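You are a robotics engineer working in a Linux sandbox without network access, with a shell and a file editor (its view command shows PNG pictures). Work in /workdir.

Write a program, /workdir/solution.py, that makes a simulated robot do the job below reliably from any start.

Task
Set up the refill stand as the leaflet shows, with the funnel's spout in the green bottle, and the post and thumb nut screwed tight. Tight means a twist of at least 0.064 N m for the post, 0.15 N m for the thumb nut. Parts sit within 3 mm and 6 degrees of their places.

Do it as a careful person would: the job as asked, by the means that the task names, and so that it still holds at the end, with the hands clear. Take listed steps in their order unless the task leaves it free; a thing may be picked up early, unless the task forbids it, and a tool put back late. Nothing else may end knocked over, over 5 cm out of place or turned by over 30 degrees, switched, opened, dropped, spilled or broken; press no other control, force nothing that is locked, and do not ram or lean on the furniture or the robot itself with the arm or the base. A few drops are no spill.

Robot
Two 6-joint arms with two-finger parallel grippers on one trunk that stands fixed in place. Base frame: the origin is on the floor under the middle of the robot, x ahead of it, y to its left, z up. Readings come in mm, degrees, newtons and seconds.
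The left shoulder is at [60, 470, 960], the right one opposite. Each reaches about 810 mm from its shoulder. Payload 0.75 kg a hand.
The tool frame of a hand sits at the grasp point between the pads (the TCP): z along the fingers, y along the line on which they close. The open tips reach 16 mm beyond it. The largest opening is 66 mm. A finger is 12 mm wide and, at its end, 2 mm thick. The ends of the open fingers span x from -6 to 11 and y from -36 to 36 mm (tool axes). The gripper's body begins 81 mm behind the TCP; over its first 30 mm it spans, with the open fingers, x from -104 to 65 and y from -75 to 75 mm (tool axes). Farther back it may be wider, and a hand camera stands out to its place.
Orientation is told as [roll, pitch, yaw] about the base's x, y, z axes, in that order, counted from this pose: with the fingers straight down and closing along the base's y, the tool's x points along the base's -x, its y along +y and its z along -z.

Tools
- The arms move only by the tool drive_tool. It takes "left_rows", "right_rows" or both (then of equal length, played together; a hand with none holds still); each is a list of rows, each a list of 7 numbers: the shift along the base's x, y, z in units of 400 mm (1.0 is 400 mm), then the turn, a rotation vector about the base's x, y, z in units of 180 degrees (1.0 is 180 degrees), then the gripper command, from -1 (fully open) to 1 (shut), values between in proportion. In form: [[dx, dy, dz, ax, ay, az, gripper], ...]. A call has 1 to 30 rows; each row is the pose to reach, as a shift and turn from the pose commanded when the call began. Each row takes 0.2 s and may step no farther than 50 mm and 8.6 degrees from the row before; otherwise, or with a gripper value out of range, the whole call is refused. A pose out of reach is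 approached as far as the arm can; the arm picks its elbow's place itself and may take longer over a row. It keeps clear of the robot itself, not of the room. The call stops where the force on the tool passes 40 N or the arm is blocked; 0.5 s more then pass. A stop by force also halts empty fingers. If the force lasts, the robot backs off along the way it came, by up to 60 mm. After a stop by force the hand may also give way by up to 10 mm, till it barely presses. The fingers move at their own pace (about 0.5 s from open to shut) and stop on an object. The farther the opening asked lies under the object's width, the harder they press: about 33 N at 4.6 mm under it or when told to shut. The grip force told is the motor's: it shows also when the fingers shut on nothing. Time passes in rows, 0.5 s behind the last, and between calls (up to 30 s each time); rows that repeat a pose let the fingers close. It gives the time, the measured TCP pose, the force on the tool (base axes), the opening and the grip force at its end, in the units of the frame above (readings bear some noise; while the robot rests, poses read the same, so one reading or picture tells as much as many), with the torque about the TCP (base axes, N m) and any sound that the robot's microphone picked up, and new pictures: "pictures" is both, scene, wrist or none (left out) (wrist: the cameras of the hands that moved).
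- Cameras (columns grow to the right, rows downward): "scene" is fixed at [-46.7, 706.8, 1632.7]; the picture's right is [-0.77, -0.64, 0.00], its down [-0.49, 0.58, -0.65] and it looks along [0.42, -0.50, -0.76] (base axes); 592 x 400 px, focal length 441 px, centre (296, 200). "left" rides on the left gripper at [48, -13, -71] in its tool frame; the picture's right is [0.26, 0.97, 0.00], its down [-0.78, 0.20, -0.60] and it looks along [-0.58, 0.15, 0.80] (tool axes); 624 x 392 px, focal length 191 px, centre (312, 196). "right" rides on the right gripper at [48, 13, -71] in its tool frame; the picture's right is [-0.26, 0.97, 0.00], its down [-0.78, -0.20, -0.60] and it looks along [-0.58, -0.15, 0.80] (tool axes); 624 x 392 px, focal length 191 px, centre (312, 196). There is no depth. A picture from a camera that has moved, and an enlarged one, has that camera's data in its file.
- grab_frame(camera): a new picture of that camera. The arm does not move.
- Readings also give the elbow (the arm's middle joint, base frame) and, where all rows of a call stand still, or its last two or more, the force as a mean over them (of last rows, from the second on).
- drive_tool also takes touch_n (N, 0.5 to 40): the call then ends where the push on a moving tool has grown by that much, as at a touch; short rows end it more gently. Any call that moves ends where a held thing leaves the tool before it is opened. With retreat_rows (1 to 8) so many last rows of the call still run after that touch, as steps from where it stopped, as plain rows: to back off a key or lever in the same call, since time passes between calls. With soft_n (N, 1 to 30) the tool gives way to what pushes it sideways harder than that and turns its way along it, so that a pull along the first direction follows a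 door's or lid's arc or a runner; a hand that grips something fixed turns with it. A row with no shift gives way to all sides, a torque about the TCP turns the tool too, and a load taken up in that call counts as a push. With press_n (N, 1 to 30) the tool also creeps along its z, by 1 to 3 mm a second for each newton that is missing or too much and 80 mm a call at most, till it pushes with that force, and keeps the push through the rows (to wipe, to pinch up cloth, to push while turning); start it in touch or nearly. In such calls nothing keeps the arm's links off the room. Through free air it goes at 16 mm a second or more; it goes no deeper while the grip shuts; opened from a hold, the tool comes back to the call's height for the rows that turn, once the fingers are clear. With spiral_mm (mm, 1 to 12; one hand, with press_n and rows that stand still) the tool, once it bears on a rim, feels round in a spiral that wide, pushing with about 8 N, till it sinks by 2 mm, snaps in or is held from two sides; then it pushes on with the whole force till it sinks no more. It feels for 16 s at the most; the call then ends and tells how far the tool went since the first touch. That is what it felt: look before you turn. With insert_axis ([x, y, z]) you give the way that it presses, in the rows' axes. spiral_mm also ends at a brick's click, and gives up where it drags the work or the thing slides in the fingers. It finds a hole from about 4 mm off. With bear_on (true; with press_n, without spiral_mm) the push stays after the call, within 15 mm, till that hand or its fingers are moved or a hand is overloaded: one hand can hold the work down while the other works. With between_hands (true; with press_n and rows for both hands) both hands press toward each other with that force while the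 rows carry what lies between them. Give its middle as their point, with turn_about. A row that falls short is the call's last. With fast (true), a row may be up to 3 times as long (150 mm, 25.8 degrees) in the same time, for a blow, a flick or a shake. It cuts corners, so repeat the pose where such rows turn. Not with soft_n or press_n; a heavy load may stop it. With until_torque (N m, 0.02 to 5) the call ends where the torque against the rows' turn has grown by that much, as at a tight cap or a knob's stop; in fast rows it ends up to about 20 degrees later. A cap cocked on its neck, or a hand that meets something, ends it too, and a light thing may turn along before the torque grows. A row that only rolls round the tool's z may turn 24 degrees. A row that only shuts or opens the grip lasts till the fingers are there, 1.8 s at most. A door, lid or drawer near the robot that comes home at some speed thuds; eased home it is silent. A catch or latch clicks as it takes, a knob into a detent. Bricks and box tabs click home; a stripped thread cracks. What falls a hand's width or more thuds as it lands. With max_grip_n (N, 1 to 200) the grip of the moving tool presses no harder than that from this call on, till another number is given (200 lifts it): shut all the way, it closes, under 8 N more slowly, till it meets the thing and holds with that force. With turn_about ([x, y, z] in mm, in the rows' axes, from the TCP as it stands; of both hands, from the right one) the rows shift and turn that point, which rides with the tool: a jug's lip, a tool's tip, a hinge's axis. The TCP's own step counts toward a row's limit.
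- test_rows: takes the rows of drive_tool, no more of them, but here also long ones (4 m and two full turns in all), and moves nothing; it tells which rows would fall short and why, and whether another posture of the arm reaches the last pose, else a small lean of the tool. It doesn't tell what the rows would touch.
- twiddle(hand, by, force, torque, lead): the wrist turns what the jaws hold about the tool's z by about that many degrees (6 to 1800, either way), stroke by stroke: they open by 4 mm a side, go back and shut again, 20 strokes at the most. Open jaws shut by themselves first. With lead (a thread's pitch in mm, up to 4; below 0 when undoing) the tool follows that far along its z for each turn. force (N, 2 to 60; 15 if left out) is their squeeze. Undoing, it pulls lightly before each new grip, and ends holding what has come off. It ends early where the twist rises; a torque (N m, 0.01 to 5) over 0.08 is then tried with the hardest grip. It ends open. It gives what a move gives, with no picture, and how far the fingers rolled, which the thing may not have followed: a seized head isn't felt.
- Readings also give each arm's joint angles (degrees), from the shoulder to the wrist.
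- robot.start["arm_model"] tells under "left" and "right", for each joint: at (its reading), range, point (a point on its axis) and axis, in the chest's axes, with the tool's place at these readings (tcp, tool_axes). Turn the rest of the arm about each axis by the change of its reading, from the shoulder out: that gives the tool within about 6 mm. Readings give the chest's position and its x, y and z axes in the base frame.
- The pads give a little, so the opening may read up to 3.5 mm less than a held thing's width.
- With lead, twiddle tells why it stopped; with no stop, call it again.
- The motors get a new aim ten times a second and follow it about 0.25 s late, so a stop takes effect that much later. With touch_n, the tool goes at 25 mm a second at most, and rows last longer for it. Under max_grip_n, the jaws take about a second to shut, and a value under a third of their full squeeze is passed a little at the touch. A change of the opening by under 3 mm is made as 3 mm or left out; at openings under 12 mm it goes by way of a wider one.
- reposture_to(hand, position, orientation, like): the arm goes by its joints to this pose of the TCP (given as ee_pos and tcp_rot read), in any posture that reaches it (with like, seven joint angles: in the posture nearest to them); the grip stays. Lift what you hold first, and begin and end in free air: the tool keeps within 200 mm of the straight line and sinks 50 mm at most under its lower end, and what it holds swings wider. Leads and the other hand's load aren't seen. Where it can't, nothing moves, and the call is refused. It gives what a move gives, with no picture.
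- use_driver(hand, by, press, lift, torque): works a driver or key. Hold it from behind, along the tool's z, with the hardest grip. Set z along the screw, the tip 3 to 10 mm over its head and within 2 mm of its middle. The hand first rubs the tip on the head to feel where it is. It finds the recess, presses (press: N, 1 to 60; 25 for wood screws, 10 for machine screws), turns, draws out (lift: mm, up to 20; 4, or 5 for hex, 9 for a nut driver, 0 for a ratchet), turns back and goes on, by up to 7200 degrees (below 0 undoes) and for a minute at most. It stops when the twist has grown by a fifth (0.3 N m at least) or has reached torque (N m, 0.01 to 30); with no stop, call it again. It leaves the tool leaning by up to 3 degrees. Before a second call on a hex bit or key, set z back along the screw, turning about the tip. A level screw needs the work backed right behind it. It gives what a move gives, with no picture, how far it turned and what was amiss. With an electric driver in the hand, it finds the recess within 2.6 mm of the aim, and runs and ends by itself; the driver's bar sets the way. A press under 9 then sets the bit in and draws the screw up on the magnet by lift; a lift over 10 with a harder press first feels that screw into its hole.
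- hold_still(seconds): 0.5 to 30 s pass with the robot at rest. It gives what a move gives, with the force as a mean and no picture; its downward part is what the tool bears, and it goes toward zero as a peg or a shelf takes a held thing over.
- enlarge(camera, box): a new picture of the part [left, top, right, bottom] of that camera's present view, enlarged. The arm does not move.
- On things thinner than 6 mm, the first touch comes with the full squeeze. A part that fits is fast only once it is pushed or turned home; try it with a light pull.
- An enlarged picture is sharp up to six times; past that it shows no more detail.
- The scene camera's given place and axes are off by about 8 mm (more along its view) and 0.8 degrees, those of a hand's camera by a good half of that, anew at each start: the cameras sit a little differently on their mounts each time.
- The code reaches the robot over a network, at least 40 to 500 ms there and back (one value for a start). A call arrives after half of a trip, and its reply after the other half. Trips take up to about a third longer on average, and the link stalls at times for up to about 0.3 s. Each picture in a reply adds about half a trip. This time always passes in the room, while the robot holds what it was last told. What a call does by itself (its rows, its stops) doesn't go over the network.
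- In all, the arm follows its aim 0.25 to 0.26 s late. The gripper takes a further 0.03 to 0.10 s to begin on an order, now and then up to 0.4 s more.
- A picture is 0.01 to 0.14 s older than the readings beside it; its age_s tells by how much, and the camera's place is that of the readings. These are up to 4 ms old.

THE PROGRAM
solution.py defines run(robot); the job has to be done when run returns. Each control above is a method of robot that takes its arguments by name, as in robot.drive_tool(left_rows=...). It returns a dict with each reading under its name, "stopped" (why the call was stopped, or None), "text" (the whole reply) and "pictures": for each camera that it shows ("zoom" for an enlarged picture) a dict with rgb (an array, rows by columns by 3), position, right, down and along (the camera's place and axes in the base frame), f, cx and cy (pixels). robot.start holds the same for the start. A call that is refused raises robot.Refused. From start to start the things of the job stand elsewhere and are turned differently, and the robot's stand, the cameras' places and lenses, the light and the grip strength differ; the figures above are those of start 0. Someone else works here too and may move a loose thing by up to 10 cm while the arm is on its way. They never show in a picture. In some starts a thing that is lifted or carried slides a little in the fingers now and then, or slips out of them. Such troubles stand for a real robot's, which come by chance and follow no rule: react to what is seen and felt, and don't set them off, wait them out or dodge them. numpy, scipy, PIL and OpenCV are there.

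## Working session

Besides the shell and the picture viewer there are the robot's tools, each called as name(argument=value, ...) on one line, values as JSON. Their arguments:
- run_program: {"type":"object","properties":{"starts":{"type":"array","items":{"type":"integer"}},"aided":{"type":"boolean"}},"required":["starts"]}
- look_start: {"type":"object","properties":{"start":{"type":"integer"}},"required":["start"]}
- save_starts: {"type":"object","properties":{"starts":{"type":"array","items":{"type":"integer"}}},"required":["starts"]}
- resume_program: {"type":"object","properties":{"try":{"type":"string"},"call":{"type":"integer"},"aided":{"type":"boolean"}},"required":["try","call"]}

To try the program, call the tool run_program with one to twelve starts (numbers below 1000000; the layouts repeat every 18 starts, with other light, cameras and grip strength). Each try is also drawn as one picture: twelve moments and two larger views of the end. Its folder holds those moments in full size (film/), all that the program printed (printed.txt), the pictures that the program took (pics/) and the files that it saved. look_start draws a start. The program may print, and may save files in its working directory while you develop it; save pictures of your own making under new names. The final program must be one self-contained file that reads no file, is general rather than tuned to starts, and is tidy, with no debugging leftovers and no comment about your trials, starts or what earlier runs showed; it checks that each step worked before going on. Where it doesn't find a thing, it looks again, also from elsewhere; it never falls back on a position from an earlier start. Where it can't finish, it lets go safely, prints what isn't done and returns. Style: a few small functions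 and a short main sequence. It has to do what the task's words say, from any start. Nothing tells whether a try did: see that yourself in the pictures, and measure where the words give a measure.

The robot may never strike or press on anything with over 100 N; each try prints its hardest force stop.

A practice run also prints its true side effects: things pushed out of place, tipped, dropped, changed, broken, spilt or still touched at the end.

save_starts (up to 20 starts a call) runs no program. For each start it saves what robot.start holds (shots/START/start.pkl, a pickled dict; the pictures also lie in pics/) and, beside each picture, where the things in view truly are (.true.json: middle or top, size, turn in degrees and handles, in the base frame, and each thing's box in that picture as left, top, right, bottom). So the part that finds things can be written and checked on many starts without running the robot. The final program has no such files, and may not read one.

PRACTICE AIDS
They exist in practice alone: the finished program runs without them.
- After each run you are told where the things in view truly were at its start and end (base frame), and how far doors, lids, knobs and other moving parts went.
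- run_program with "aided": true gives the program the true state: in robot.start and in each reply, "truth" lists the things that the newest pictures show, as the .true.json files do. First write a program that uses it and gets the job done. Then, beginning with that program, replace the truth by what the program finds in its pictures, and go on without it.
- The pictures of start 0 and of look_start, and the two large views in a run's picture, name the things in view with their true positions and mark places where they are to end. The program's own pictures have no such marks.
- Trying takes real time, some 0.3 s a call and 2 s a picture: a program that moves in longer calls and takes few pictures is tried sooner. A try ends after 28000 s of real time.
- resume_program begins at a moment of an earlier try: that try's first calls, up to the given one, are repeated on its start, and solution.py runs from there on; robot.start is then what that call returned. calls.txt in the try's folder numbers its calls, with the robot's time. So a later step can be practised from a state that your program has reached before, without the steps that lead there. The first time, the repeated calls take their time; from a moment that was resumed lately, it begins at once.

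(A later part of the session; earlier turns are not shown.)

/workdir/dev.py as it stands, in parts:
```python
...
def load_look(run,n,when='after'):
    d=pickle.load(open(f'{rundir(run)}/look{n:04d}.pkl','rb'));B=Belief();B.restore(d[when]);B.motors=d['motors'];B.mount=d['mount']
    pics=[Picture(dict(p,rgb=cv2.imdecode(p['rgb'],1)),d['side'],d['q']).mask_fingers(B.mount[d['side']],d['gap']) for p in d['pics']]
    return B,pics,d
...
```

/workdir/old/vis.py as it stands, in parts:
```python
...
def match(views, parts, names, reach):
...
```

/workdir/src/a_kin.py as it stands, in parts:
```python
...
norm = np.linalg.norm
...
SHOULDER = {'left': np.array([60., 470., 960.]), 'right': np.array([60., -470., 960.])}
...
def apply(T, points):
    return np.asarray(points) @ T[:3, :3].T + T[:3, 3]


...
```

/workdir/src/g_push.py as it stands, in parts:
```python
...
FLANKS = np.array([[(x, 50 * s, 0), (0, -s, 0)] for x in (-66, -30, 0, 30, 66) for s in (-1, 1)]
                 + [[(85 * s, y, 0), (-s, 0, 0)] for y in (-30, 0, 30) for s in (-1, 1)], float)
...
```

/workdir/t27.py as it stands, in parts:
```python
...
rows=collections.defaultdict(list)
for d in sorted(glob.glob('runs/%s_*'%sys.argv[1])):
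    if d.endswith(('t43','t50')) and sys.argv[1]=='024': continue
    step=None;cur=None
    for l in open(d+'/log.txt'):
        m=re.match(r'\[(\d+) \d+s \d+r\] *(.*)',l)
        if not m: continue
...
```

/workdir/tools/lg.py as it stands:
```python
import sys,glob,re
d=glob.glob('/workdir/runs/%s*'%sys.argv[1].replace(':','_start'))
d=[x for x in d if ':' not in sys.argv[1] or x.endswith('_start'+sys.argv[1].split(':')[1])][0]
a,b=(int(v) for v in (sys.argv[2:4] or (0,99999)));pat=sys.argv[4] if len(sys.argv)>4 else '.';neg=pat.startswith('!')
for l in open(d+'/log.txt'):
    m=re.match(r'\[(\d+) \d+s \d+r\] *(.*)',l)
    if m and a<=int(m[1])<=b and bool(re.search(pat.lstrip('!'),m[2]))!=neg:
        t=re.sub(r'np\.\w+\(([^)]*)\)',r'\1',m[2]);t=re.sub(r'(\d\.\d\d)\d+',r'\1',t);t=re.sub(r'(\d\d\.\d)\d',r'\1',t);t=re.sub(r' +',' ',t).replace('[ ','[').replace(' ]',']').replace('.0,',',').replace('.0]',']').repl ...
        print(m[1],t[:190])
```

View /workdir/runs/027_start50/film.png

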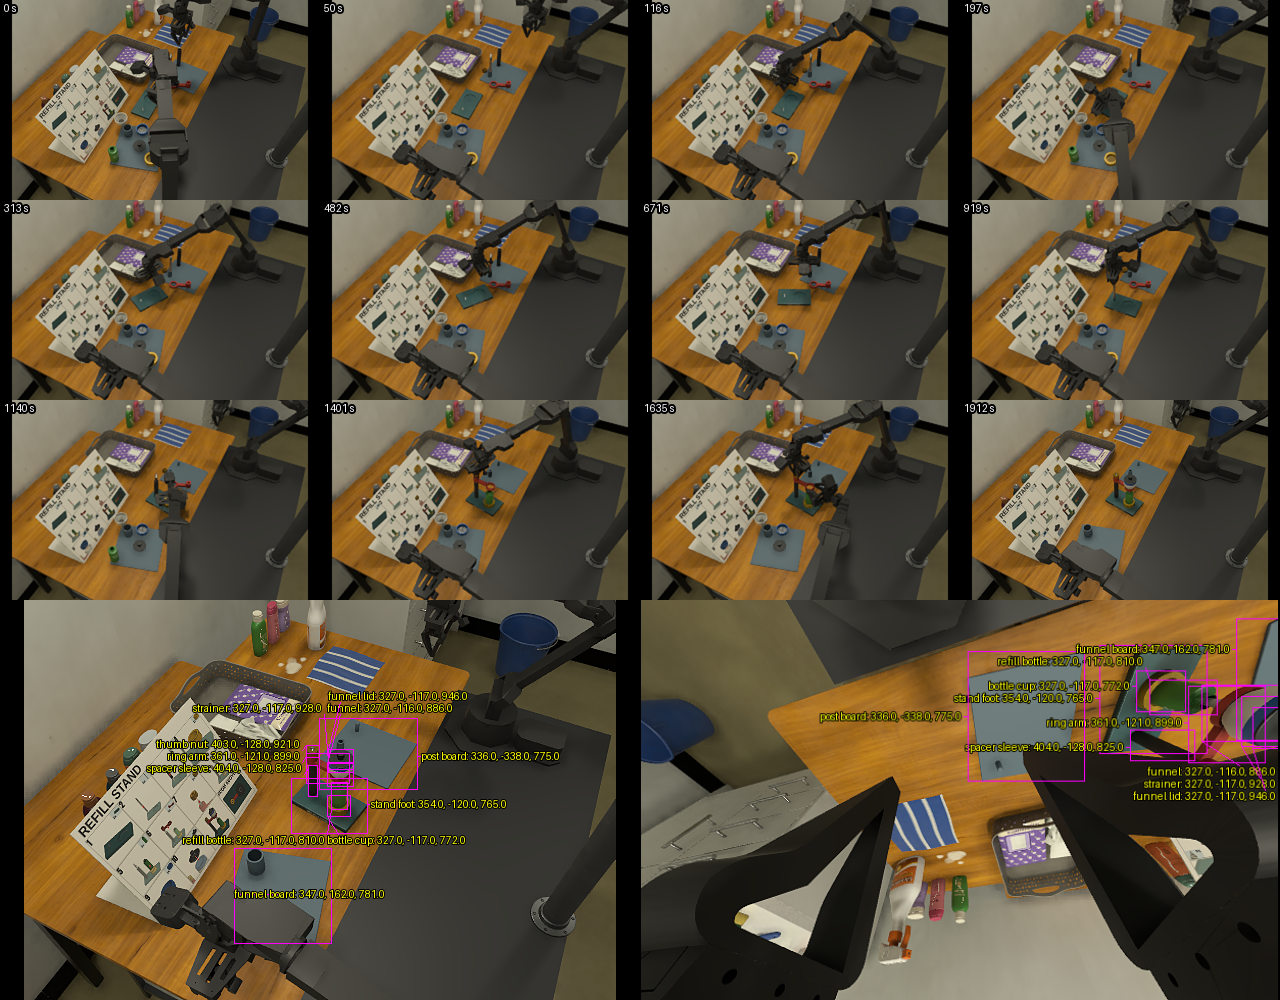

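```bash
cd /workdir && python3 tools/lg.py 027:50 41 256 'STOP|shove|pushed|short' | cut -c1-130 | head -80
```

```text
52 shove 8.40 0 2.51 [0.03 -1.46 -3.89] [8.7, 4.6, -2.5]
53 shove 13.4 0.64 2.52 [0.15 -4.76 -0.1] [8.9, 3.9, -3.6]
54 shove 17.5 2.59 2.49 [0.2 -6.4 1.35] [8.3, 2.8, -0.3]
55 shove 18.6 4.98 2.48 [0.2 -6.2 1.81] [10, 0.4, -0.9]
56 shove 19.5 8.56 2.48 [0.19 -5.73 2.08] [8.1, -6.5, 5.8]
57 shove 19.4 12.2 2.48 [0.17 -5.22 1.88] [5.2, -11.2, 11.4]
58 shove 19.4 16.3 2.49 [0.15 -4.61 1.67] [7.8, -13.3, 16.4]
59 STOPPED drive_tool stopped in row 6 (right hand): the arm was blocked (hand on something outside); the commanded pose is now th
60 shove 20.2 20.3 2.49 [0.13 -3.95 1.47] [1.2, 0.9, 0.5]
62 pushed 9 50 10.4 [421.4 -65.6 749.4] -91.2
76 shove 6.34 0 3.04 [-0.06 -1.9 -4.84] [9.3, 6.1, -4.4]
77 shove 10.6 1.21 3.04 [-0.19 -6.02 -1.02] [10.6, 3.1, -4.6]
78 shove 13.0 3.06 3.00 [-0.17 -5.57 0.87] [5.7, -1.5, -5]
79 shove 14.1 5.60 3.00 [-0.14 -4.44 1.65] [7.4, -2.3, -4]
80 shove 14.3 8.58 3.01 [-0.12 -3.96 2.05] [6.9, -8.5, 1.4]
81 shove 14.3 11.8 3.01 [-0.12 -4.03 2.04] [10.8, -8.3, 7.1]
82 shove 14.1 15.1 3.01 [-0.12 -4.02 1.92] [6.6, -14.9, 11.6]
83 STOPPED drive_tool stopped in row 6 (right hand): the arm was blocked (hand on something outside); the commanded pose is now th
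84 shove 13.6 18.5 3.01 [-0.08 -2.7 0.74] [-1, -0.5, 0.4]
86 pushed 7 65 5.13 [416.3 -68.0 749.6] -92.6
102 shove 9.80 0 3.53 [-0.72 0.05 -0.1] [-3.5, 5, 1.7]
103 shove 11.8 0.06 3.51 [1.73 -0.12 0.51] [-11.7, 16.4, 11.2]
104 shove 14.8 2.33 3.53 [4.03 -0.27 1.34] [-9.2, 16.9, 8.5]
105 shove 16.9 4.30 3.55 [5.21 -0.35 2.17] [-7.7, 18.9, 9.5]
106 shove 20.5 6.53 3.56 [6.54 -0.44 3.68] [-6, 19, 9.7]
107 shove 22.0 8.33 3.57 [6.77 -0.46 4.09] [-5.6, 22.4, 14.3]
108 shove 25.1 10.7 3.58 [6.76 -0.46 4.89] [-2.3, 19.8, 18.4]
109 shove 32.7 12.6 3.57 [4.94 -0.33 6.3] [-0.1, 21.6, 21.7]
110 STOPPED drive_tool stopped in row 10 (left hand): the force on the tool passed its limit at 40 N (the readings are from after 
111 shove 40.3 13.2 3.55 [3.66 -0.25 5.92] [0.8, -4.1, 0.7]
113 pushed 14 50 23.7 [410.5 -90.7 749.7] -96.8
127 shove 8.23 0 3.10 [-0.28 -1.7 -4.53] [7.1, 4.2, -2]
128 shove 12.1 0.57 3.10 [-0.81 -5.54 1.09] [8.9, 3.8, -3.7]
129 shove 13.3 2.52 3.05 [-0.81 -5.57 1.91] [8.1, -1.7, -4.4]
130 shove 13.2 5.43 3.05 [-0.77 -5.33 2.08] [1.4, -10.3, 4]
131 shove 12.8 8.74 3.05 [-0.37 -2.58 1.75] [1.8, -12, 8.9]
132 shove 12.8 12.1 3.08 [-0.36 -2.5 1.57] [5.3, -12.8, 13]
133 shove 12.3 15.3 3.08 [-0.27 -1.91 1.17] [6.9, -16.8, 16.4]
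134 STOPPED drive_tool stopped in row 5 (right hand): the arm was blocked (hand on something outside); the commanded pose is now t
135 shove 14.0 18.7 3.09 [-0.06 -0.47 1.14] [-0.5, -1.4, -1.1]
137 pushed 7 65 3.37 [412.5 -95.1 749.7] -98.9
151 shove 8.60 0 2.83 [-0.19 -1.06 -3.67] [6.7, 3.7, -2.6]
152 shove 12.0 0.50 2.81 [-0.82 -4.9 0.08] [9.3, 3.5, -5.4]
153 shove 15.6 2.83 2.76 [-0.86 -5.2 1.05] [10, 1.5, -3.2]
154 shove 16.9 5.15 2.76 [-0.72 -4.37 1.3] [7, -4.8, -1.2]
155 shove 17.5 8.30 2.76 [-0.66 -4.01 1.61] [4.3, -9.3, 6.1]
156 shove 17.3 11.7 2.77 [-0.65 -3.96 1.5] [6.8, -12.6, 10.9]
157 shove 17.1 15.3 2.77 [-0.51 -3.08 1.11] [9.8, -13.4, 13.2]
158 STOPPED drive_tool stopped in row 5 (right hand): the arm was blocked (hand on something outside); the commanded pose is now t
159 shove 19.2 19.0 2.78 [-0.13 -0.8 0.63] [1.7, 0.4, 0]
161 pushed 9 65 8.13 [407.5 -93.8 749.6] -101.8
175 shove 6.89 0 4.34 [0.09 0.4 -0.28] [-3.1, -3.5, 1.6]
176 shove 6.90 0.78 4.34 [0.51 2.19 -0.18] [-5, -3.4, 1.3]
177 shove 6.90 3.27 4.37 [0.65 2.79 -0.74] [-5.3, 3.8, -0.5]
178 shove 6.81 5.77 4.38 [-0.11 -0.47 -1.71] [-5.4, 7.4, -0.4]
179 shove 19.7 8.30 4.32 [-1.11 -4.76 -0.1] [-7.7, 3, -2.6]
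180 shove 28.1 7.61 4.26 [-0.01 -0.08 3.8] [-9, -2, 0.9]
181 shove 38.9 7.99 4.34 [0.06 0.23 1.02] [-9.6, -1.2, 1.6]
182 shove 47.0 7.80 4.35 [0.31 1.36 -1.01] [-9, 0.6, 2]
183 shove 56.3 8.26 4.37 [0.08 0.35 0.42] [-8.7, 0, 1.8]
185 pushed 0 50 47.3 [433.8 -112.5 749.5] -117.4
198 shove 5.70 0 3.88 [-1. -1.72 -3.68] [4.7, 2.9, -1.1]
199 shove 7.25 1.11 3.83 [-1.93 -3.38 -0.52] [5.1, -0.2, -2.6]
200 shove 9.69 3.32 3.81 [-0.73 -1.3 2.53] [2.9, -5.9, -0.3]
201 shove 9.72 5.30 3.85 [-0.58 -1.04 2.71] [4, -5.7, 5.2]
202 shove 9.53 7.89 3.84 [-0.46 -0.83 2.69] [-0.2, -15.2, 11.9]
203 shove 9.39 10.5 3.85 [-0.38 -0.68 2.59] [0.1, -18.5, 17.4]
204 shove 9.40 13.1 3.85 [-0.09 -0.17 2.78] [-2.1, -22.8, 21.4]
205 STOPPED drive_tool stopped in row 5 (right hand): the arm was blocked (hand on something outside); the commanded pose is now t
206 shove 9.97 15.7 3.86 [0.34 0.57 2.73] [1.4, 0.5, -0.5]
208 pushed 7 65 0.40 [437.4 -106.4 749.8] -119.8
222 shove 8.24 0 3.47 [-0.54 -0.91 -3.46] [5.8, 2.9, -2]
223 shove 10.2 0.51 3.43 [-2.02 -3.54 -0.38] [7.5, 2.9, -2.7]
224 shove 12.8 2.84 3.39 [-1.62 -2.85 2.14] [2, -4.2, -2.3]
225 shove 12.6 5.01 3.40 [-0.96 -1.71 2.64] [0.6, -9.1, 5.6]
226 shove 12.3 8.00 3.42 [-0.57 -1.02 2.25] [2.4, -12, 10.3]
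227 shove 12.2 11.0 3.43 [-0.25 -0.46 1.97] [3.3, -16.3, 15]
228 shove 12.0 13.9 3.44 [0.08 0.13 1.57] [4.2, -17.1, 18.1]
229 STOPPED drive_tool stopped in row 4 (right hand): the arm was blocked (hand on something outside); the commanded pose is now t
230 shove 12.4 16.9 3.45 [-0.06 -0.12 1.62] [-1.4, -1.3, 0.8]
```

```bash
cd /workdir && python3 tools/lg.py 027:43 41 900 'STOP|pushed|short|TROU|STEP|awk' | cut -c1-130 | head -70
```

```text
42 STEP position foot
59 pushed 10 24 27.0 [511.9 -21.2 749.2] 34.3
81 pushed 4 24 12.5 [506.7 -13.5 749.4] 35.3
108 STOPPED drive_tool stopped in row 5 (left hand): the arm was blocked (hand on something outside); the commanded pose is now th
111 pushed 15 50 2.69 [502.4 -13.7 749.2] 36.1
130 pushed 1 24 25.1 [519.2 -21.6 749.4] 43.4
154 STOPPED drive_tool stopped in row 5 (right hand): the arm was blocked (hand on something outside); the commanded pose is now t
157 pushed 4 12 8.49 [509.6 -19.5 749.8] 45.1
178 STOPPED drive_tool stopped in row 5 (left hand): the arm was blocked (hand on something outside); the commanded pose is now th
181 pushed 15 65 1.94 [510.7 -22.0 749.8] 45.1
202 pushed 4 12 6.11 [507.7 -16.1 749.4] 44.7
223 STOPPED drive_tool stopped in row 4 (left hand): the arm was blocked (hand on something outside); the commanded pose is now th
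226 pushed 15 65 -0.78 [510.1 -18.3 749.4] 45.0
248 STOPPED drive_tool stopped in row 3 (right hand): the arm was blocked (hand on something outside); the commanded pose is now t
251 pushed 4 12 4.13 [507.2 -15.2 749.2] 45.0
269 pushed 9 12 11.7 [513.3 -25.5 749.3] 41.2
291 STOPPED drive_tool stopped in row 4 (right hand): the arm was blocked (hand on something outside); the commanded pose is now t
294 pushed 4 24 8.75 [509.4 -17.0 749.3] 40.8
314 pushed 2 12 3.05 [508.1 -13.7 749.4] 41.3
334 pushed 5 12 18.1 [521.3 -28.6 749.3] 41.3
356 STOPPED drive_tool stopped in row 4 (right hand): the arm was blocked (hand on something outside); the commanded pose is now t
359 pushed 4 12 3.37 [515.5 -22.9 749.4] 40.8
384 STOPPED drive_tool stopped in row 5 (right hand): the arm was blocked; the commanded pose is now the measured one
387 pushed 2 12 6.80 [514.1 -19.6 749.4] 39.8
409 pushed 4 24 22.1 [502.2 -7.28 749.5] 40.6
432 STOPPED drive_tool stopped in row 3 (left hand): the arm was blocked (hand on something outside); the commanded pose is now th
435 pushed 15 65 1.74 [498.7 -6.91 749.3] 40.9
456 pushed 1 36 33.4 [519.7 -16.8 749.5] 50.8
477 pushed 4 24 3.17 [513.6 -19.0 749.4] 52.5
498 STOPPED drive_tool stopped in row 6 (left hand): the arm was blocked (hand on something outside); the commanded pose is now th
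501 pushed 15 36 0.62 [515.4 -21.0 749.4] 52.5
521 pushed 2 12 3.67 [513.2 -18.0 749.3] 51.7
543 STOPPED drive_tool stopped in row 6 (right hand): the arm was blocked (hand on something outside); the commanded pose is now t
546 pushed 0 12 3.54 [513.8 -17.5 749.3] 51.2
565 STOPPED drive_tool stopped in row 7 (left hand): the force on the tool passed its limit at 41 N (the readings are from after t
568 pushed 9 65 49.4 [531.9 -46.9 749.2] 36.7
592 STOPPED drive_tool stopped in row 4 (right hand): the arm was blocked (hand on something outside); the commanded pose is now t
595 pushed 6 65 11.6 [524.1 -43.7 749.2] 32.9
615 pushed 9 24 21.9 [532.1 -61.1 749.2] 27.1
618 awkward 111.6
619 STEP mount post
669 STEP screw post
678 short by [2.27 1.85 21.2 1.01 -1.79 -0.05]
678 TROUBLE something is in the way of the right hand None
693 STEP screw post
699 short by [-0.01 0.89 12.6 0.11 -0.61 0.3]
699 TROUBLE something is in the way of the right hand None
714 STEP screw post
720 short by [3.71 4.52 -15.3 -0.83 0.6 0.52]
720 TROUBLE something is in the way of the right hand None
735 STEP screw post
741 short by [3.65 3.48 -12.4 -0.98 0.48 0.25]
741 TROUBLE something is in the way of the right hand None
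756 STEP screw post
853 STEP mount sleeve
```

```bash
cd /workdir && cat > t32.py <<'EOF'
from dev import *
import re
num=lambda s:[float(v) for v in re.findall(r'-?\d+\.?\d*(?:e-?\d+)?',re.sub(r'np\.\w+\(','(',s))]
for d in sorted(glob.glob('runs/%s_*'%sys.argv[1])):
    rows=[];side=None;stop=''
    for l in open(d+'/log.txt'):
        m=re.match(r'\[(\d+) \d+s \d+r\] *(.*)',l)
        if not m: continue
        t=m[2]
        if t.startswith('look') and not rows: side=t.split()[1];lk=int(m[1])
        if t.startswith('shove'): rows.append(num(t))
        if t.startswith('STOPPED') and rows: stop='STOP'
        if t.startswith('pushed') and rows:
            v=num(t);k=int(v[0]);B,_,dd=load_look(d[5:].replace('_start',':'),lk);F=B['foot'];dirn=F[:3,:3]@FLANKS[k][1];p=apply(F,FLANKS[k][0])
            r=(p-SHOULDER[side])*[1,1,0];R=B[side][:3,:3];a=np.array(rows);zs=a[:,5];Fr=a[-2 if stop else -1,-3:]
            print('%s %4s %5s fl%2d len %2d gone %3.0f rad %5.2f r %3.0f tz.d %5.2f tx.d %5.2f | force %4.1f Fd %5.1f Fz %5.1f z %4.1f..%4.1f end %4.1f %s'%(d[-2:],m[1],side,k,v[1],v[2],dirn@r/norm(r),norm(r),R[:,2]@dirn,R[:,0]@dirn,a[-1,1],-Fr@dirn,Fr[2],zs.min(),zs.max(),zs[-1],stop))
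            rows=[];stop=''
EOF
python3 t32.py 024 | sort -k9,9g | cut -c1-140; echo; python3 t32.py 027 | grep -v '^43\|^50' | sort -k9,9g | cut -c1-140
```

```text
38   66 right fl14 len 65 gone  66 rad -0.72 r 602 tz.d -0.21 tx.d -0.94 | force 14.4 Fd  14.1 Fz   6.3 z -1.0.. 4.5 end  4.5 
43  185  left fl15 len 36 gone  23 rad -0.08 r 637 tz.d -0.21 tx.d  0.45 | force 12.7 Fd  13.3 Fz   6.7 z -0.6.. 2.2 end  2.2 STOP
43  208  left fl15 len 12 gone  21 rad  0.02 r 637 tz.d -0.11 tx.d  0.24 | force 10.1 Fd   8.9 Fz   4.7 z -0.4.. 1.4 end  1.4 
45   76  left fl15 len 50 gone  55 rad -0.43 r 607 tz.d  0.00 tx.d -0.00 | force 13.4 Fd  15.2 Fz   3.4 z -3.8.. 4.4 end  4.0 
50  250 right fl14 len 50 gone   8 rad -0.88 r 561 tz.d -0.12 tx.d  0.48 | force 22.9 Fd  15.0 Fz  10.1 z -4.1.. 2.0 end  2.0 
50  271 right fl14 len 65 gone   8 rad -0.88 r 554 tz.d -0.05 tx.d  0.26 | force 22.7 Fd  16.4 Fz   7.8 z -4.7.. 2.4 end  2.4 
50  294 right fl14 len 65 gone  18 rad -0.88 r 548 tz.d  0.01 tx.d -0.01 | force 23.3 Fd  20.3 Fz   7.4 z -4.0.. 3.5 end  3.5 
50  319 right fl14 len 65 gone  28 rad -0.86 r 533 tz.d  0.00 tx.d -0.01 | force 23.3 Fd  19.5 Fz   9.0 z -2.1.. 5.4 end  5.4 
51   63  left fl15 len 50 gone  55 rad -0.46 r 546 tz.d  0.01 tx.d -1.00 | force 12.7 Fd  11.1 Fz  -1.8 z -3.2..-1.1 end -1.8 
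50  153 right fl 0 len 65 gone  11 rad -0.11 r 591 tz.d -0.00 tx.d -0.00 | force 12.9 Fd  13.6 Fz   6.4 z -3.2.. 7.0 end  6.7 STOP
50   94 right fl 7 len 24 gone  22 rad -0.45 r 517 tz.d -0.00 tx.d -0.51 | force 12.0 Fd  11.0 Fz   3.6 z -4.1.. 1.1 end  1.1 
50  226 right fl 0 len 24 gone  24 rad -0.52 r 600 tz.d -0.01 tx.d -0.01 | force 12.2 Fd  16.4 Fz   7.3 z -3.8.. 4.8 end  4.8 
43  157 right fl 4 len 24 gone  26 rad -0.17 r 614 tz.d -0.00 tx.d  0.01 | force 11.9 Fd  11.2 Fz   4.6 z -6.4.. 3.7 end  3.7 
67  136 right fl 0 len 24 gone  27 rad  0.26 r 518 tz.d  0.00 tx.d -0.86 | force 10.5 Fd  10.7 Fz   3.7 z -0.4.. 4.4 end  4.4 
38  113  left fl 4 len 36 gone  33 rad  0.88 r 522 tz.d  0.00 tx.d -0.25 | force  8.4 Fd  21.8 Fz  10.4 z -1.0.. 6.9 end  6.9 
43  132 right fl 6 len 65 gone  33 rad -0.09 r 643 tz.d -0.11 tx.d  0.22 | force 12.1 Fd  12.7 Fz   6.7 z -0.4.. 3.8 end  3.8 STOP
53  202 right fl 8 len 36 gone  34 rad  0.39 r 588 tz.d  0.06 tx.d -0.26 | force 10.6 Fd  13.9 Fz   6.7 z -3.2.. 6.7 end  6.7 
38   92  left fl 8 len 36 gone  36 rad  0.83 r 468 tz.d  0.00 tx.d -0.50 | force  6.3 Fd  17.2 Fz  11.1 z -0.1.. 6.1 end  6.1 
53  176 right fl 1 len 36 gone  36 rad -0.80 r 558 tz.d -0.00 tx.d -0.00 | force 14.9 Fd  16.5 Fz   5.6 z -3.8.. 3.3 end  3.3 
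67  161 right fl 9 len 36 gone  36 rad -0.44 r 438 tz.d  0.00 tx.d -0.87 | force 20.3 Fd  20.0 Fz  16.7 z -2.0.. 5.0 end  5.0 STOP
46   61  left fl 1 len 36 gone  39 rad  0.99 r 499 tz.d -0.00 tx.d -0.86 | force  5.7 Fd  19.6 Fz   9.8 z -0.5.. 6.8 end  6.8 
67  295 right fl 0 len 50 gone  48 rad -0.16 r 553 tz.d -0.00 tx.d -0.02 | force  7.3 Fd   0.1 Fz   4.9 z  0.7.. 8.9 end  8.9 
43  105 right fl 3 len 50 gone  49 rad -0.33 r 597 tz.d -0.00 tx.d -0.00 | force 13.9 Fd  15.1 Fz   4.7 z -3.6.. 4.8 end  4.8 
45  103 right fl 8 len 50 gone  51 rad  0.27 r 604 tz.d  0.06 tx.d -0.25 | force 12.0 Fd  12.4 Fz   7.2 z -0.5.. 7.5 end  7.5 
51   84  left fl 1 len 50 gone  51 rad  1.00 r 484 tz.d  0.01 tx.d -0.97 | force  6.2 Fd  22.6 Fz  15.9 z -1.3.. 5.9 end  5.9 
67  331 right fl 0 len 50 gone  51 rad -0.16 r 553 tz.d -0.00 tx.d -0.01 | force  7.1 Fd   1.1 Fz   4.9 z  0.3.. 9.1 end  9.1 
67  368 right fl 0 len 50 gone  53 rad -0.17 r 553 tz.d -0.01 tx.d -1.00 | force  2.1 Fd  -0.2 Fz   0.6 z  6.6..11.1 end 11.1 
67  183 right fl 0 len 50 gone  59 rad -0.04 r 543 tz.d -0.00 tx.d -0.51 | force  8.1 Fd   0.7 Fz   1.0 z -1.1.. 9.6 end  9.6 
46   88 right fl 8 len 65 gone  62 rad  0.34 r 561 tz.d  0.10 tx.d -0.49 | force  9.0 Fd  11.2 Fz   2.7 z  0.1.. 4.5 end  4.5 
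67   89 right fl 9 len 65 gone  64 rad -0.84 r 493 tz.d -0.00 tx.d -0.71 | force 14.4 Fd  13.6 Fz  18.3 z -1.7.. 4.1 end  3.8 
50   73 right fl 9 len 65 gone  65 rad -0.80 r 539 tz.d -0.00 tx.d -0.26 | force 20.0 Fd  12.7 Fz  15.8 z -2.1.. 6.8 end  6.8 
67   62 right fl 9 len 65 gone  66 rad -0.98 r 562 tz.d -0.20 tx.d -0.95 | force  9.7 Fd  15.1 Fz   5.1 z -0.7.. 7.2 end  7.2 
67  220 right fl 0 len 65 gone  66 rad -0.07 r 548 tz.d -0.00 tx.d -0.01 | force  0.5 Fd   0.0 Fz   8.1 z -0.1.. 9.1 end  9.1 
67  258 right fl 0 len 65 gone  66 rad -0.11 r 550 tz.d  0.00 tx.d -0.71 | force  0.5 Fd   0.8 Fz   5.7 z -0.7.. 8.2 end  8.0 
50  124  left fl 0 len 65 gone  67 rad  0.86 r 529 tz.d  0.00 tx.d -0.25 | force  6.2 Fd  20.4 Fz  11.4 z -2.1.. 6.9 end  6.7 
53  112  left fl 1 len 65 gone  68 rad  0.47 r 532 tz.d  0.00 tx.d  0.01 | force  8.6 Fd  14.8 Fz   6.4 z  1.1.. 6.7 end  6.3 
50  180 right fl 0 len 65 gone  69 rad -0.16 r 592 tz.d -0.01 tx.d -0.00 | force 11.5 Fd  12.1 Fz  11.1 z -4.4.. 7.1 end  7.0 
53  137 right fl 8 len 65 gone  71 rad  0.72 r 553 tz.d -0.10 tx.d  0.24 | force  8.8 Fd   3.9 Fz   0.9 z  0.9.. 7.7 end  7.3 
53  229 right fl 8 len 65 gone  71 rad  0.27 r 606 tz.d  0.11 tx.d -0.25 | force  9.6 Fd  10.3 Fz   2.6 z  0.9.. 8.3 end  8.3 
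67  406 right fl 0 len 65 gone  72 rad -0.18 r 555 tz.d -0.00 tx.d -0.02 | force  9.2 Fd   0.3 Fz   6.9 z -0.1.. 9.2 end  9.2 
50  203 right fl 9 len 50 gone  74 rad  0.22 r 427 tz.d -0.01 tx.d -0.96 | force 11.5 Fd  -0.2 Fz   1.4 z -0.5..10.9 end 10.9 

37  157 right fl10 len 36 gone   1 rad -0.36 r 573 tz.d  0.00 tx.d -1.00 | force 15.3 Fd  15.6 Fz  22.0 z -4.4.. 4.7 end  3.7 STOP
37  182 right fl12 len 50 gone   0 rad -0.39 r 545 tz.d -0.00 tx.d -1.00 | force 14.3 Fd  10.2 Fz  15.9 z -3.8.. 3.4 end  2.6 STOP
37  231 right fl10 len 36 gone   0 rad -0.37 r 573 tz.d -0.00 tx.d -1.00 | force 13.7 Fd  12.5 Fz  16.2 z -4.0.. 2.9 end  2.6 STOP
37  256 right fl12 len 50 gone   1 rad -0.39 r 545 tz.d  0.00 tx.d -1.00 | force 16.4 Fd  15.0 Fz  22.7 z -4.0.. 3.7 end  3.1 STOP
37  281 right fl14 len 50 gone   1 rad -0.39 r 514 tz.d -0.01 tx.d -1.00 | force 17.2 Fd  16.3 Fz  21.9 z -3.8.. 3.9 end  2.7 STOP
37  331 right fl14 len 36 gone   3 rad -0.48 r 515 tz.d -0.01 tx.d -1.00 | force 17.8 Fd  15.0 Fz  24.1 z -4.4.. 4.4 end  3.5 STOP
37  356 right fl12 len 36 gone   2 rad -0.44 r 540 tz.d  0.01 tx.d -1.00 | force 16.7 Fd  14.5 Fz  21.2 z -4.9.. 3.5 end  3.5 STOP
37  380 right fl10 len 36 gone   1 rad -0.41 r 566 tz.d -0.01 tx.d -1.00 | force 15.9 Fd  15.2 Fz  22.2 z -4.0.. 4.3 end  3.5 STOP
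37  422 right fl10 len 36 gone   3 rad -0.34 r 572 tz.d  0.01 tx.d -1.00 | force 15.0 Fd  14.4 Fz  19.9 z -3.5.. 3.9 end  3.9 STOP
37  447 right fl12 len 36 gone   1 rad -0.37 r 543 tz.d -0.00 tx.d -1.00 | force 16.3 Fd  13.7 Fz  23.5 z -4.3.. 5.2 end  3.2 STOP
37  472 right fl14 len 50 gone   3 rad -0.39 r 515 tz.d -0.00 tx.d -1.00 | force 14.3 Fd  10.0 Fz  14.2 z -4.5.. 3.1 end  2.8 STOP
37  515 right fl14 len 24 gone   9 rad -0.32 r 501 tz.d  0.00 tx.d -1.00 | force 15.5 Fd  13.3 Fz  10.0 z -1.5.. 2.6 end  2.6 STOP
38   94  left fl12 len 50 gone   6 rad -0.64 r 640 tz.d -0.00 tx.d  0.00 | force 17.6 Fd   8.3 Fz  26.5 z -5.5.. 9.7 end  9.7 STOP
38  122 right fl14 len 50 gone   5 rad -0.72 r 594 tz.d  0.01 tx.d  0.01 | force 17.0 Fd   9.5 Fz  13.0 z -6.7.. 3.1 end  1.3 STOP
38  168  left fl10 len 50 gone   6 rad -0.70 r 630 tz.d  0.00 tx.d  0.01 | force 16.5 Fd  17.8 Fz  12.0 z -5.5.. 5.7 end  5.7 STOP
38  209 right fl10 len 50 gone   4 rad -0.55 r 602 tz.d -0.00 tx.d -0.00 | force  6.6 Fd   2.6 Fz   3.7 z -6.7.. 9.3 end  9.3 
38  258 right fl10 len 12 gone   6 rad -0.66 r 596 tz.d -0.00 tx.d -0.01 | force 17.1 Fd   8.3 Fz  20.3 z -6.1.. 4.2 end  0.4 STOP
38  283 right fl12 len 36 gone   7 rad -0.69 r 572 tz.d  0.01 tx.d -1.00 | force 16.1 Fd   6.8 Fz  16.8 z -5.5.. 5.7 end  1.9 STOP
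38  309 right fl10 len 24 gone   4 rad -0.66 r 590 tz.d -0.00 tx.d -0.00 | force 18.4 Fd  15.3 Fz  18.2 z -5.9.. 3.5 end  2.5 STOP
38  352 right fl10 len 36 gone   5 rad -0.60 r 593 tz.d -0.00 tx.d -0.00 | force 16.7 Fd   6.7 Fz  21.7 z -6.1.. 4.7 end  2.4 STOP
38  406 right fl12 len 24 gone  12 rad -0.69 r 565 tz.d  0.00 tx.d -1.00 | force 18.3 Fd  15.0 Fz  18.4 z -4.1.. 4.2 end  0.8 STOP
45   65  left fl15 len 65 gone   3 rad -0.43 r 605 tz.d -0.00 tx.d  0.00 | force 13.3 Fd   9.3 Fz  18.9 z -6.1.. 4.6 end  4.2 STOP
45   90  left fl13 len 65 gone   4 rad -0.41 r 633 tz.d -0.00 tx.d  0.00 | force 12.9 Fd   8.2 Fz  20.1 z -6.3.. 5.3 end  4.7 STOP
45  132  left fl15 len 50 gone   5 rad -0.35 r 605 tz.d -0.00 tx.d  0.00 | force 14.4 Fd  12.4 Fz  23.9 z -6.6.. 7.2 end  7.2 STOP
45  157  left fl13 len 65 gone   4 rad -0.33 r 633 tz.d  0.00 tx.d -0.00 | force 12.6 Fd  10.8 Fz  19.9 z -6.4.. 5.8 end  5.5 STOP
45  208  left fl15 len 50 gone   7 rad -0.35 r 592 tz.d  0.05 tx.d -0.27 | force 14.4 Fd  14.9 Fz  13.4 z -6.0.. 4.9 end  4.8 STOP
45  235  left fl13 len 65 gone   6 rad -0.33 r 620 tz.d  0.11 tx.d -0.24 | force 14.2 Fd  16.4 Fz   8.9 z -4.1.. 2.4 end  1.9 STOP
45  280  left fl13 len 36 gone   8 rad -0.21 r 624 tz.d  0.11 tx.d -0.24 | force 13.6 Fd  15.8 Fz   7.9 z -5.8.. 3.6 end  2.1 STOP
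45  304  left fl11 len 36 gone   7 rad -0.20 r 654 tz.d -0.00 tx.d  0.00 | force 12.8 Fd  12.4 Fz  20.0 z -2.1.. 6.5 end  6.5 STOP
45  369  left fl11 len 24 gone  21 rad  0.06 r 599 tz.d  0.37 tx.d -0.78 | force 10.7 Fd  10.9 Fz  -1.4 z -2.9.. 3.9 end  0.6 
67  250 right fl11 len 12 gone  10 rad  0.95 r 440 tz.d  0.20 tx.d -0.98 | force  5.6 Fd  11.5 Fz  -0.4 z -2.6.. 1.8 end  1.8 
67  341 right fl14 len 12 gone   9 rad -0.98 r 629 tz.d -0.37 tx.d -0.78 | force 22.2 Fd   2.4 Fz  28.8 z -1.4.. 4.5 end  4.2 
67  410 right fl14 len 36 gone  10 rad -0.99 r 624 tz.d -0.36 tx.d -0.79 | force 18.3 Fd  21.0 Fz  16.0 z -0.1.. 5.0 end  5.0 
67  545 right fl14 len 65 gone  10 rad -1.00 r 616 tz.d -0.41 tx.d -0.88 | force 20.3 Fd  22.9 Fz  18.4 z -0.2.. 5.1 end  5.0 
67  587 right fl11 len 12 gone  11 rad  0.99 r 444 tz.d  0.21 tx.d -0.98 | force  7.0 Fd  12.9 Fz   2.0 z -0.7.. 2.4 end  2.4 
67  611 right fl14 len 65 gone  40 rad -1.00 r 619 tz.d -0.36 tx.d  0.79 | force 22.2 Fd  15.6 Fz  29.7 z -2.9.. 4.8 end  4.7 
67  682 right fl14 len 65 gone  12 rad -0.94 r 572 tz.d -0.43 tx.d  0.90 | force 19.0 Fd  15.3 Fz  17.7 z -2.3.. 3.3 end  3.3 
67 1419 right fl14 len 50 gone   2 rad -0.59 r 536 tz.d -0.00 tx.d  0.01 | force 16.4 Fd   9.9 Fz  14.2 z -4.8.. 2.5 end  2.5 STOP
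67 1467 right fl14 len 50 gone  52 rad -0.54 r 523 tz.d  0.20 tx.d  0.95 | force 10.2 Fd  13.7 Fz  -2.7 z -5.3.. 5.7 end  0.5 
67  319 right fl 0 len 24 gone   0 rad  0.11 r 595 tz.d  0.37 tx.d -0.78 | force  7.7 Fd  -1.3 Fz  -1.4 z -3.4..10.2 end 10.2 
67  453 right fl 7 len 50 gone   2 rad -0.17 r 507 tz.d  0.00 tx.d -1.00 | force 14.3 Fd  14.9 Fz  15.9 z -0.3.. 1.3 end  1.3 STOP
40   68 right fl 6 len 24 gone   3 rad -0.04 r 584 tz.d -0.00 tx.d -0.00 | force 14.2 Fd  16.3 Fz  21.8 z -3.1.. 3.4 end  3.2 STOP
67  233 right fl 9 len 50 gone   3 rad -0.46 r 492 tz.d -0.21 tx.d -0.98 | force 17.0 Fd  10.7 Fz  15.7 z -2.4.. 1.9 end  1.9 STOP
67  365 right fl 9 len 65 gone   3 rad -0.28 r 482 tz.d -0.00 tx.d  0.01 | force 17.0 Fd  15.7 Fz  24.6 z -3.2.. 3.6 end  3.5 STOP
37   82 right fl 0 len 65 gone   4 rad -0.90 r 636 tz.d -0.42 tx.d -0.91 | force 20.2 Fd  16.5 Fz  20.1 z  2.4.. 3.4 end  2.4 
67  186 right fl 9 len 36 gone   4 rad -0.38 r 484 tz.d -0.01 tx.d -1.00 | force 15.8 Fd  12.9 Fz  10.9 z -3.1.. 2.2 end  2.2 STOP
53  104  left fl 1 len 24 gone   5 rad  0.84 r 564 tz.d  0.42 tx.d -0.91 | force  7.0 Fd   3.0 Fz   0.8 z -1.6..10.9 end 10.9 
67  526 right fl 9 len 36 gone   5 rad -0.11 r 467 tz.d -0.21 tx.d -0.98 | force 15.2 Fd  14.2 Fz  13.9 z -1.2.. 2.6 end  2.6 STOP
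45  328 right fl 8 len 50 gone   6 rad  0.19 r 644 tz.d  0.00 tx.d  0.00 | force 11.6 Fd   6.7 Fz   6.5 z  0.1.. 2.7 end  2.7 
67  477 right fl 9 len 65 gone   6 rad -0.17 r 470 tz.d  0.00 tx.d -0.97 | force 17.5 Fd  16.3 Fz  19.7 z -3.2.. 2.6 end  2.6 STOP
37   61 right fl 2 len 65 gone   7 rad -0.90 r 631 tz.d -0.42 tx.d -0.91 | force 23.3 Fd  13.5 Fz  16.2 z -0.4.. 3.2 end  1.0 
38  142  left fl 2 len 24 gone   7 rad  0.78 r 564 tz.d  0.42 tx.d -0.91 | force  9.2 Fd   3.7 Fz   0.7 z -1.1..11.4 end 11.4 
67  108 right fl 7 len 65 gone   7 rad -0.83 r 564 tz.d -0.21 tx.d -0.98 | force 22.5 Fd   5.9 Fz  18.5 z -3.6.. 2.5 end  2.5 STOP
67  274 right fl 9 len 65 gone   7 rad -0.41 r 496 tz.d -0.00 tx.d -0.87 | force 17.2 Fd  14.9 Fz  17.2 z -2.8.. 2.4 end  2.4 STOP
67  390 right fl 7 len 50 gone   7 rad -0.26 r 516 tz.d -0.00 tx.d -0.02 | force 15.5 Fd  16.2 Fz  19.1 z -2.2.. 3.0 end  3.0 STOP
67  570 right fl 0 len 36 gone   7 rad -0.13 r 596 tz.d  0.43 tx.d -0.56 | force 13.7 Fd  13.4 Fz  24.5 z -5.4.. 9.1 end  6.2 STOP
67  661 right fl 0 len 65 gone   7 rad -0.36 r 589 tz.d  0.44 tx.d -0.56 | force 14.4 Fd  12.3 Fz  22.0 z -4.3.. 6.9 end  3.0 
67  298 right fl 7 len 24 gone   8 rad -0.36 r 526 tz.d  0.00 tx.d -0.00 | force 15.3 Fd  11.4 Fz  12.6 z -2.2.. 2.6 end  2.6 STOP
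38  328 right fl 9 len 12 gone  10 rad  0.84 r 435 tz.d  0.41 tx.d -0.87 | force  7.0 Fd   6.6 Fz  -2.3 z -1.8.. 0.3 end  0.3 
67  429 right fl 0 len 12 gone  10 rad  0.03 r 591 tz.d  0.37 tx.d -0.79 | force  7.0 Fd   7.4 Fz  -2.4 z -3.8.. 3.7 end  3.7 
67  502 right fl 0 len 24 gone  10 rad -0.06 r 597 tz.d  0.43 tx.d -0.56 | force 12.8 Fd  14.6 Fz  20.7 z -3.7.. 8.7 end  6.4 STOP
36  188 right fl 8 len 50 gone  11 rad  0.16 r 611 tz.d  0.54 tx.d -0.68 | force  7.7 Fd   0.2 Fz   0.3 z -1.8.. 9.7 end  9.7 
37  304  left fl 8 len 12 gone  11 rad  0.35 r 632 tz.d  0.43 tx.d -0.56 | force  7.8 Fd   6.0 Fz  -1.5 z -3.8.. 0.7 end -0.4 
37  490 right fl 0 len 12 gone  11 rad -0.96 r 582 tz.d -0.20 tx.d  0.98 | force  2.9 Fd  13.4 Fz  -2.0 z -3.2.. 2.6 end  2.6 
52  131 right fl 8 len 65 gone  11 rad  0.24 r 550 tz.d  0.00 tx.d -0.00 | force 13.9 Fd  16.9 Fz  17.6 z -0.8.. 4.2 end  4.2 STOP
67  731 right fl 2 len 36 gone  11 rad -0.77 r 593 tz.d  0.00 tx.d -0.00 | force 20.0 Fd  11.9 Fz  16.8 z -5.1.. 2.9 end  2.9 STOP
45  108  left fl 1 len 12 gone  12 rad  0.98 r 538 tz.d  0.21 tx.d -0.98 | force  5.2 Fd  13.4 Fz   3.1 z -0.5.. 0.4 end  0.4 
53  177 right fl 8 len 36 gone  12 rad  0.19 r 618 tz.d  0.10 tx.d -0.24 | force 12.9 Fd  14.7 Fz  10.1 z -1.7.. 3.1 end  3.1 STOP
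67 1443 right fl 0 len 12 gone  12 rad -0.87 r 592 tz.d  0.00 tx.d -0.01 | force 23.0 Fd   3.8 Fz  24.3 z -2.3.. 2.7 end  1.6 
45  180 right fl 4 len 12 gone  13 rad  0.32 r 584 tz.d  0.21 tx.d -0.98 | force 10.1 Fd  13.8 Fz   1.3 z -0.4.. 2.4 end  2.4 
67  206 right fl 6 len 12 gone  14 rad  0.15 r 491 tz.d  0.21 tx.d -0.98 | force  8.5 Fd   9.0 Fz   1.3 z -0.6.. 0.7 end  0.7 
67  637 right fl 9 len 65 gone  14 rad  0.13 r 431 tz.d  0.00 tx.d -1.00 | force 17.8 Fd  20.7 Fz  21.6 z  0.8.. 2.7 end  2.7 STOP
37  397 right fl 9 len 12 gone  15 rad  0.98 r 444 tz.d  0.22 tx.d -0.98 | force  4.5 Fd  11.2 Fz   1.2 z -0.1.. 0.4 end  0.4 
38  375  left fl 8 len 12 gone  15 rad  0.84 r 528 tz.d  0.21 tx.d -0.98 | force  6.7 Fd  11.5 Fz   0.9 z -0.5.. 1.9 end  1.9 
36   59 right fl 3 len 65 gone  18 rad -0.99 r 621 tz.d -0.42 tx.d  0.91 | force 20.1 Fd  16.5 Fz  15.9 z -1.9.. 5.1 end  5.1 
37  106 right fl 4 len 50 gone  21 rad -0.96 r 606 tz.d -0.21 tx.d -0.98 | force 22.6 Fd  15.1 Fz  26.9 z -1.0.. 3.3 end  3.0 
38  189  left fl 0 len 24 gone  23 rad  0.73 r 598 tz.d  0.42 tx.d -0.91 | force  8.1 Fd  11.9 Fz   0.8 z -1.5.. 3.8 end  0.2 
45  255  left fl 1 len 24 gone  23 rad  0.99 r 537 tz.d  0.21 tx.d -0.98 | force  5.3 Fd  15.5 Fz   5.0 z -0.1.. 0.7 end  0.7 
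53  196  left fl 1 len 24 gone  23 rad  0.99 r 572 tz.d  0.21 tx.d -0.98 | force  5.8 Fd  13.4 Fz   0.2 z -1.2.. 1.6 end  1.6 
38  230  left fl 8 len 24 gone  24 rad  0.77 r 526 tz.d  0.21 tx.d -0.98 | force  6.3 Fd  13.4 Fz   3.3 z -0.0.. 1.0 end  0.4 
53  152  left fl 1 len 24 gone  24 rad  1.00 r 551 tz.d  0.21 tx.d -0.98 | force  5.6 Fd  12.5 Fz   0.8 z -0.8.. 1.7 end  1.7 
36  136  left fl 1 len 24 gone  25 rad  0.84 r 626 tz.d  0.41 tx.d -0.87 | force  5.3 Fd  14.0 Fz   1.2 z -3.4.. 3.6 end -3.4 
67   61 right fl 9 len 65 gone  25 rad -0.98 r 563 tz.d -0.21 tx.d -0.94 | force 21.2 Fd  16.8 Fz  28.0 z -2.8.. 4.1 end  3.7 
40   92 right fl 8 len 24 gone  30 rad -0.03 r 620 tz.d  0.01 tx.d -0.00 | force 11.2 Fd  11.6 Fz  12.5 z -2.7.. 5.2 end  5.2 
36  116 right fl 8 len 65 gone  33 rad  0.68 r 542 tz.d -0.00 tx.d -1.00 | force 11.9 Fd  20.7 Fz  18.2 z  0.7.. 6.1 end  6.1 STOP
37  131 right fl 0 len 36 gone  34 rad -0.89 r 613 tz.d -0.21 tx.d -0.98 | force 20.6 Fd   9.4 Fz  27.2 z -3.8.. 3.5 end  3.2 
52  106 right fl 1 len 36 gone  34 rad -0.69 r 494 tz.d  0.20 tx.d -0.98 | force  8.9 Fd  11.9 Fz   1.3 z -4.4.. 2.4 end  0.3 
67   82 right fl 0 len 36 gone  38 rad  0.80 r 514 tz.d  0.21 tx.d -0.98 | force  8.4 Fd  13.4 Fz   3.4 z -0.8.. 1.4 end  1.2 
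52  159 right fl 6 len 65 gone  47 rad  0.22 r 520 tz.d  0.20 tx.d -0.95 | force 15.5 Fd  17.0 Fz  18.3 z -1.1.. 2.0 end  1.4 STOP
67  135 right fl 9 len 65 gone  47 rad -0.84 r 537 tz.d  0.00 tx.d  1.00 | force 23.2 Fd  16.4 Fz  19.5 z -4.8.. 1.5 end  0.8 STOP
67  163 right fl 0 len 50 gone  47 rad  0.35 r 557 tz.d  0.42 tx.d -0.91 | force  7.9 Fd   7.7 Fz   1.6 z -1.2.. 3.5 end -0.1 
36  214 right fl 6 len 50 gone  50 rad  0.09 r 582 tz.d  0.41 tx.d -0.88 | force 10.2 Fd  10.2 Fz   2.5 z -1.5.. 2.5 end -0.6 
36  165 right fl 8 len 50 gone  58 rad  0.39 r 578 tz.d  0.21 tx.d -0.98 | force 13.9 Fd  13.5 Fz   7.7 z -0.2.. 2.1 end  2.1 
36   89  left fl 1 len 65 gone  66 rad  0.36 r 614 tz.d  0.00 tx.d  0.01 | force 10.9 Fd  21.4 Fz  21.2 z  0.1.. 5.1 end  1.6 
53  132 right fl 8 len 65 gone  66 rad  0.59 r 564 tz.d  0.20 tx.d -0.98 | force 10.7 Fd  16.6 Fz   8.6 z -1.0.. 3.6 end  1.4 
53   84  left fl 1 len 65 gone  67 rad  0.48 r 531 tz.d  0.21 tx.d -0.98 | force  8.5 Fd  15.5 Fz   9.9 z -0.2.. 1.8 end  1.8 
67  707 right fl 7 len 65 gone  67 rad  0.42 r 448 tz.d  0.21 tx.d -0.98 | force 10.4 Fd  16.8 Fz   8.4 z -0.8.. 2.4 end  0.7 
41   65 right fl 4 len 65 gone  70 rad -0.85 r 504 tz.d  0.21 tx.d -0.98 | force 10.3 Fd  14.3 Fz  -0.9 z -5.5.. 3.6 end -1.7 
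```

```bash
cd /workdir && for a in "53 90 107" "38 128 145" "36 174 191" "67 305 322" "67 555 571" "37 143 158"; do set -- $a; echo == $a; python3 tools/lg.py 027:$1 $2 $3 'shove|pushed|seen' | cut -c1-100; done
```

```text
== 53 90 107
99 shove 6.71 0 2.22 [3.41 -0.04 -0.63] [-1.7, 4.5, 0.5]
100 shove 7.28 1.48 2.26 [6.9 -0.09 -1.56] [-3.3, 11.4, 1.9]
101 shove 14.2 5.66 2.29 [-1.3 -0. -1.47] [2.8, 3.3, -1.7]
102 shove 39.6 7.00 2.23 [-16.8 0.29 10.8] [-1.7, 3, 0.8]
104 pushed 1 24 5.21 [427.4 -61.0 749.7] 0.90
107 seen [425.8 -65.6 749.7] 3.61
== 38 128 145
136 shove 6.69 0 2.53 [0.71 0.01 -1.13] [-1.6, 5.1, 1.7]
137 shove 7.42 1.31 2.54 [7.55 0.09 -0.94] [-2.5, 10.6, 2.2]
138 shove 7.55 4.96 2.60 [8.37 0.1 -0.93] [4.4, 7.4, 1.2]
139 shove 16.3 8.75 2.61 [-6. -0.07 -0.84] [4.2, 5.3, -1.5]
140 shove 50.2 9.20 2.49 [-27.6 -0.31 11.4] [-3.9, 3.7, 0.7]
142 pushed 2 24 7.39 [386.3 -24.2 749.2] 179.3
145 seen [386.8 -29.8 749.2] 177.0
== 36 174 191
181 shove 6.92 0 5.59 [-1.47 -0.82 -1.81] [-1.5, -1.8, 0.8]
182 shove 6.93 0.77 5.55 [1.93 1.07 1.31] [0.8, -3.3, -0.7]
183 shove 6.94 3.27 5.62 [-0.29 -0.16 -1.78] [4, -4.6, -1.9]
184 shove 7.61 5.76 5.57 [-0.25 -0.14 -1.68] [3.6, -6.5, -1.5]
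185 shove 19.7 8.10 5.57 [-2.1 -1.17 -0.29] [4.3, -7.9, -0.9]
186 shove 76.2 7.71 5.53 [-6. -3.33 9.74] [-1.4, -1, 0.3]
188 pushed 8 50 10.7 [451.9 -75.4 749.3] 32.2
191 seen [451.8 -70.4 749.3] 34.9
== 67 305 322
313 shove 9.04 0 5.67 [0.98 1.2 -0.01] [-2.5, -3.5, 1.6]
314 shove 9.04 0.24 5.71 [0.18 0.22 -2.87] [2.3, 6, -1.8]
315 shove 9.03 2.74 5.69 [-1.09 -1.32 -3.35] [0.1, 6.7, -3.1]
316 shove 9.02 5.24 5.66 [-2.05 -2.5 -2.36] [-5.4, 4.4, -4.3]
317 shove 63.5 7.74 5.63 [-2.52 -3.07 10.1] [2.9, 1.5, -1.4]
319 pushed 0 24 0.02 [482.8 -137.4 749.6] -129.3
322 seen [487.7 -141. 749.5] -132.6
== 67 555 571
559 shove 8.30 0 5.69 [-1.83 -1.25 -5.38] [3.7, 5.6, -2.7]
560 shove 8.35 0.42 5.65 [-2.29 -1.59 -3.24] [1.7, 6.3, -4.3]
561 shove 8.66 2.91 5.64 [-2.72 -1.89 -2.05] [-3.3, 4.9, -3.4]
562 shove 15.7 5.33 5.63 [2.65 1.81 7.96] [-3.3, 6.4, 1.9]
563 shove 16.6 6.05 5.73 [3.02 2.06 9.1] [-4.9, 7.6, 5.4]
564 shove 16.6 8.34 5.74 [3.9 2.68 8.31] [-11.1, 6.4, 16.6]
565 shove 15.8 10.0 5.76 [5.76 3.98 7.29] [-13.2, 7.5, 20]
566 shove 15.7 11.9 5.80 [6.08 4.22 6.99] [-12.6, 7.4, 24.5]
568 shove 14.6 13.6 5.81 [5.63 3.91 6.19] [-1.1, -1.5, -0.2]
570 pushed 0 36 6.77 [476.5 -152.5 749.5] -146.9
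== 37 143 158
146 shove 5.96 0 5.06 [-0.89 -1.27 -4.44] [11.1, 4.3, -2.3]
147 shove 6.87 1.01 5.03 [-3.47 -4.92 -2.09] [8, 0.4, -3.2]
148 shove 10.6 3.28 4.96 [-0.43 -0.6 4.69] [-3.1, -6.8, -0.7]
149 shove 10.6 4.85 5.05 [-0.11 -0.15 4.54] [8.6, -4.1, 6]
150 shove 10.6 7.34 5.05 [0.51 0.74 4.33] [-3, -13.8, 14]
151 shove 10.3 9.32 5.07 [1.64 2.33 3.38] [6, -11.4, 18.2]
152 shove 10.4 11.3 5.10 [1.73 2.46 3.37] [8.4, -9.4, 19.4]
153 shove 10.4 13.3 5.10 [1.76 2.5 3.42] [10.7, -11.8, 22]
155 shove 10.2 15.2 5.09 [0.9 1.28 3.72] [0.4, -0.9, 0]
157 pushed 10 36 1.44 [450.0 -128.8 749.6] 144.9
```

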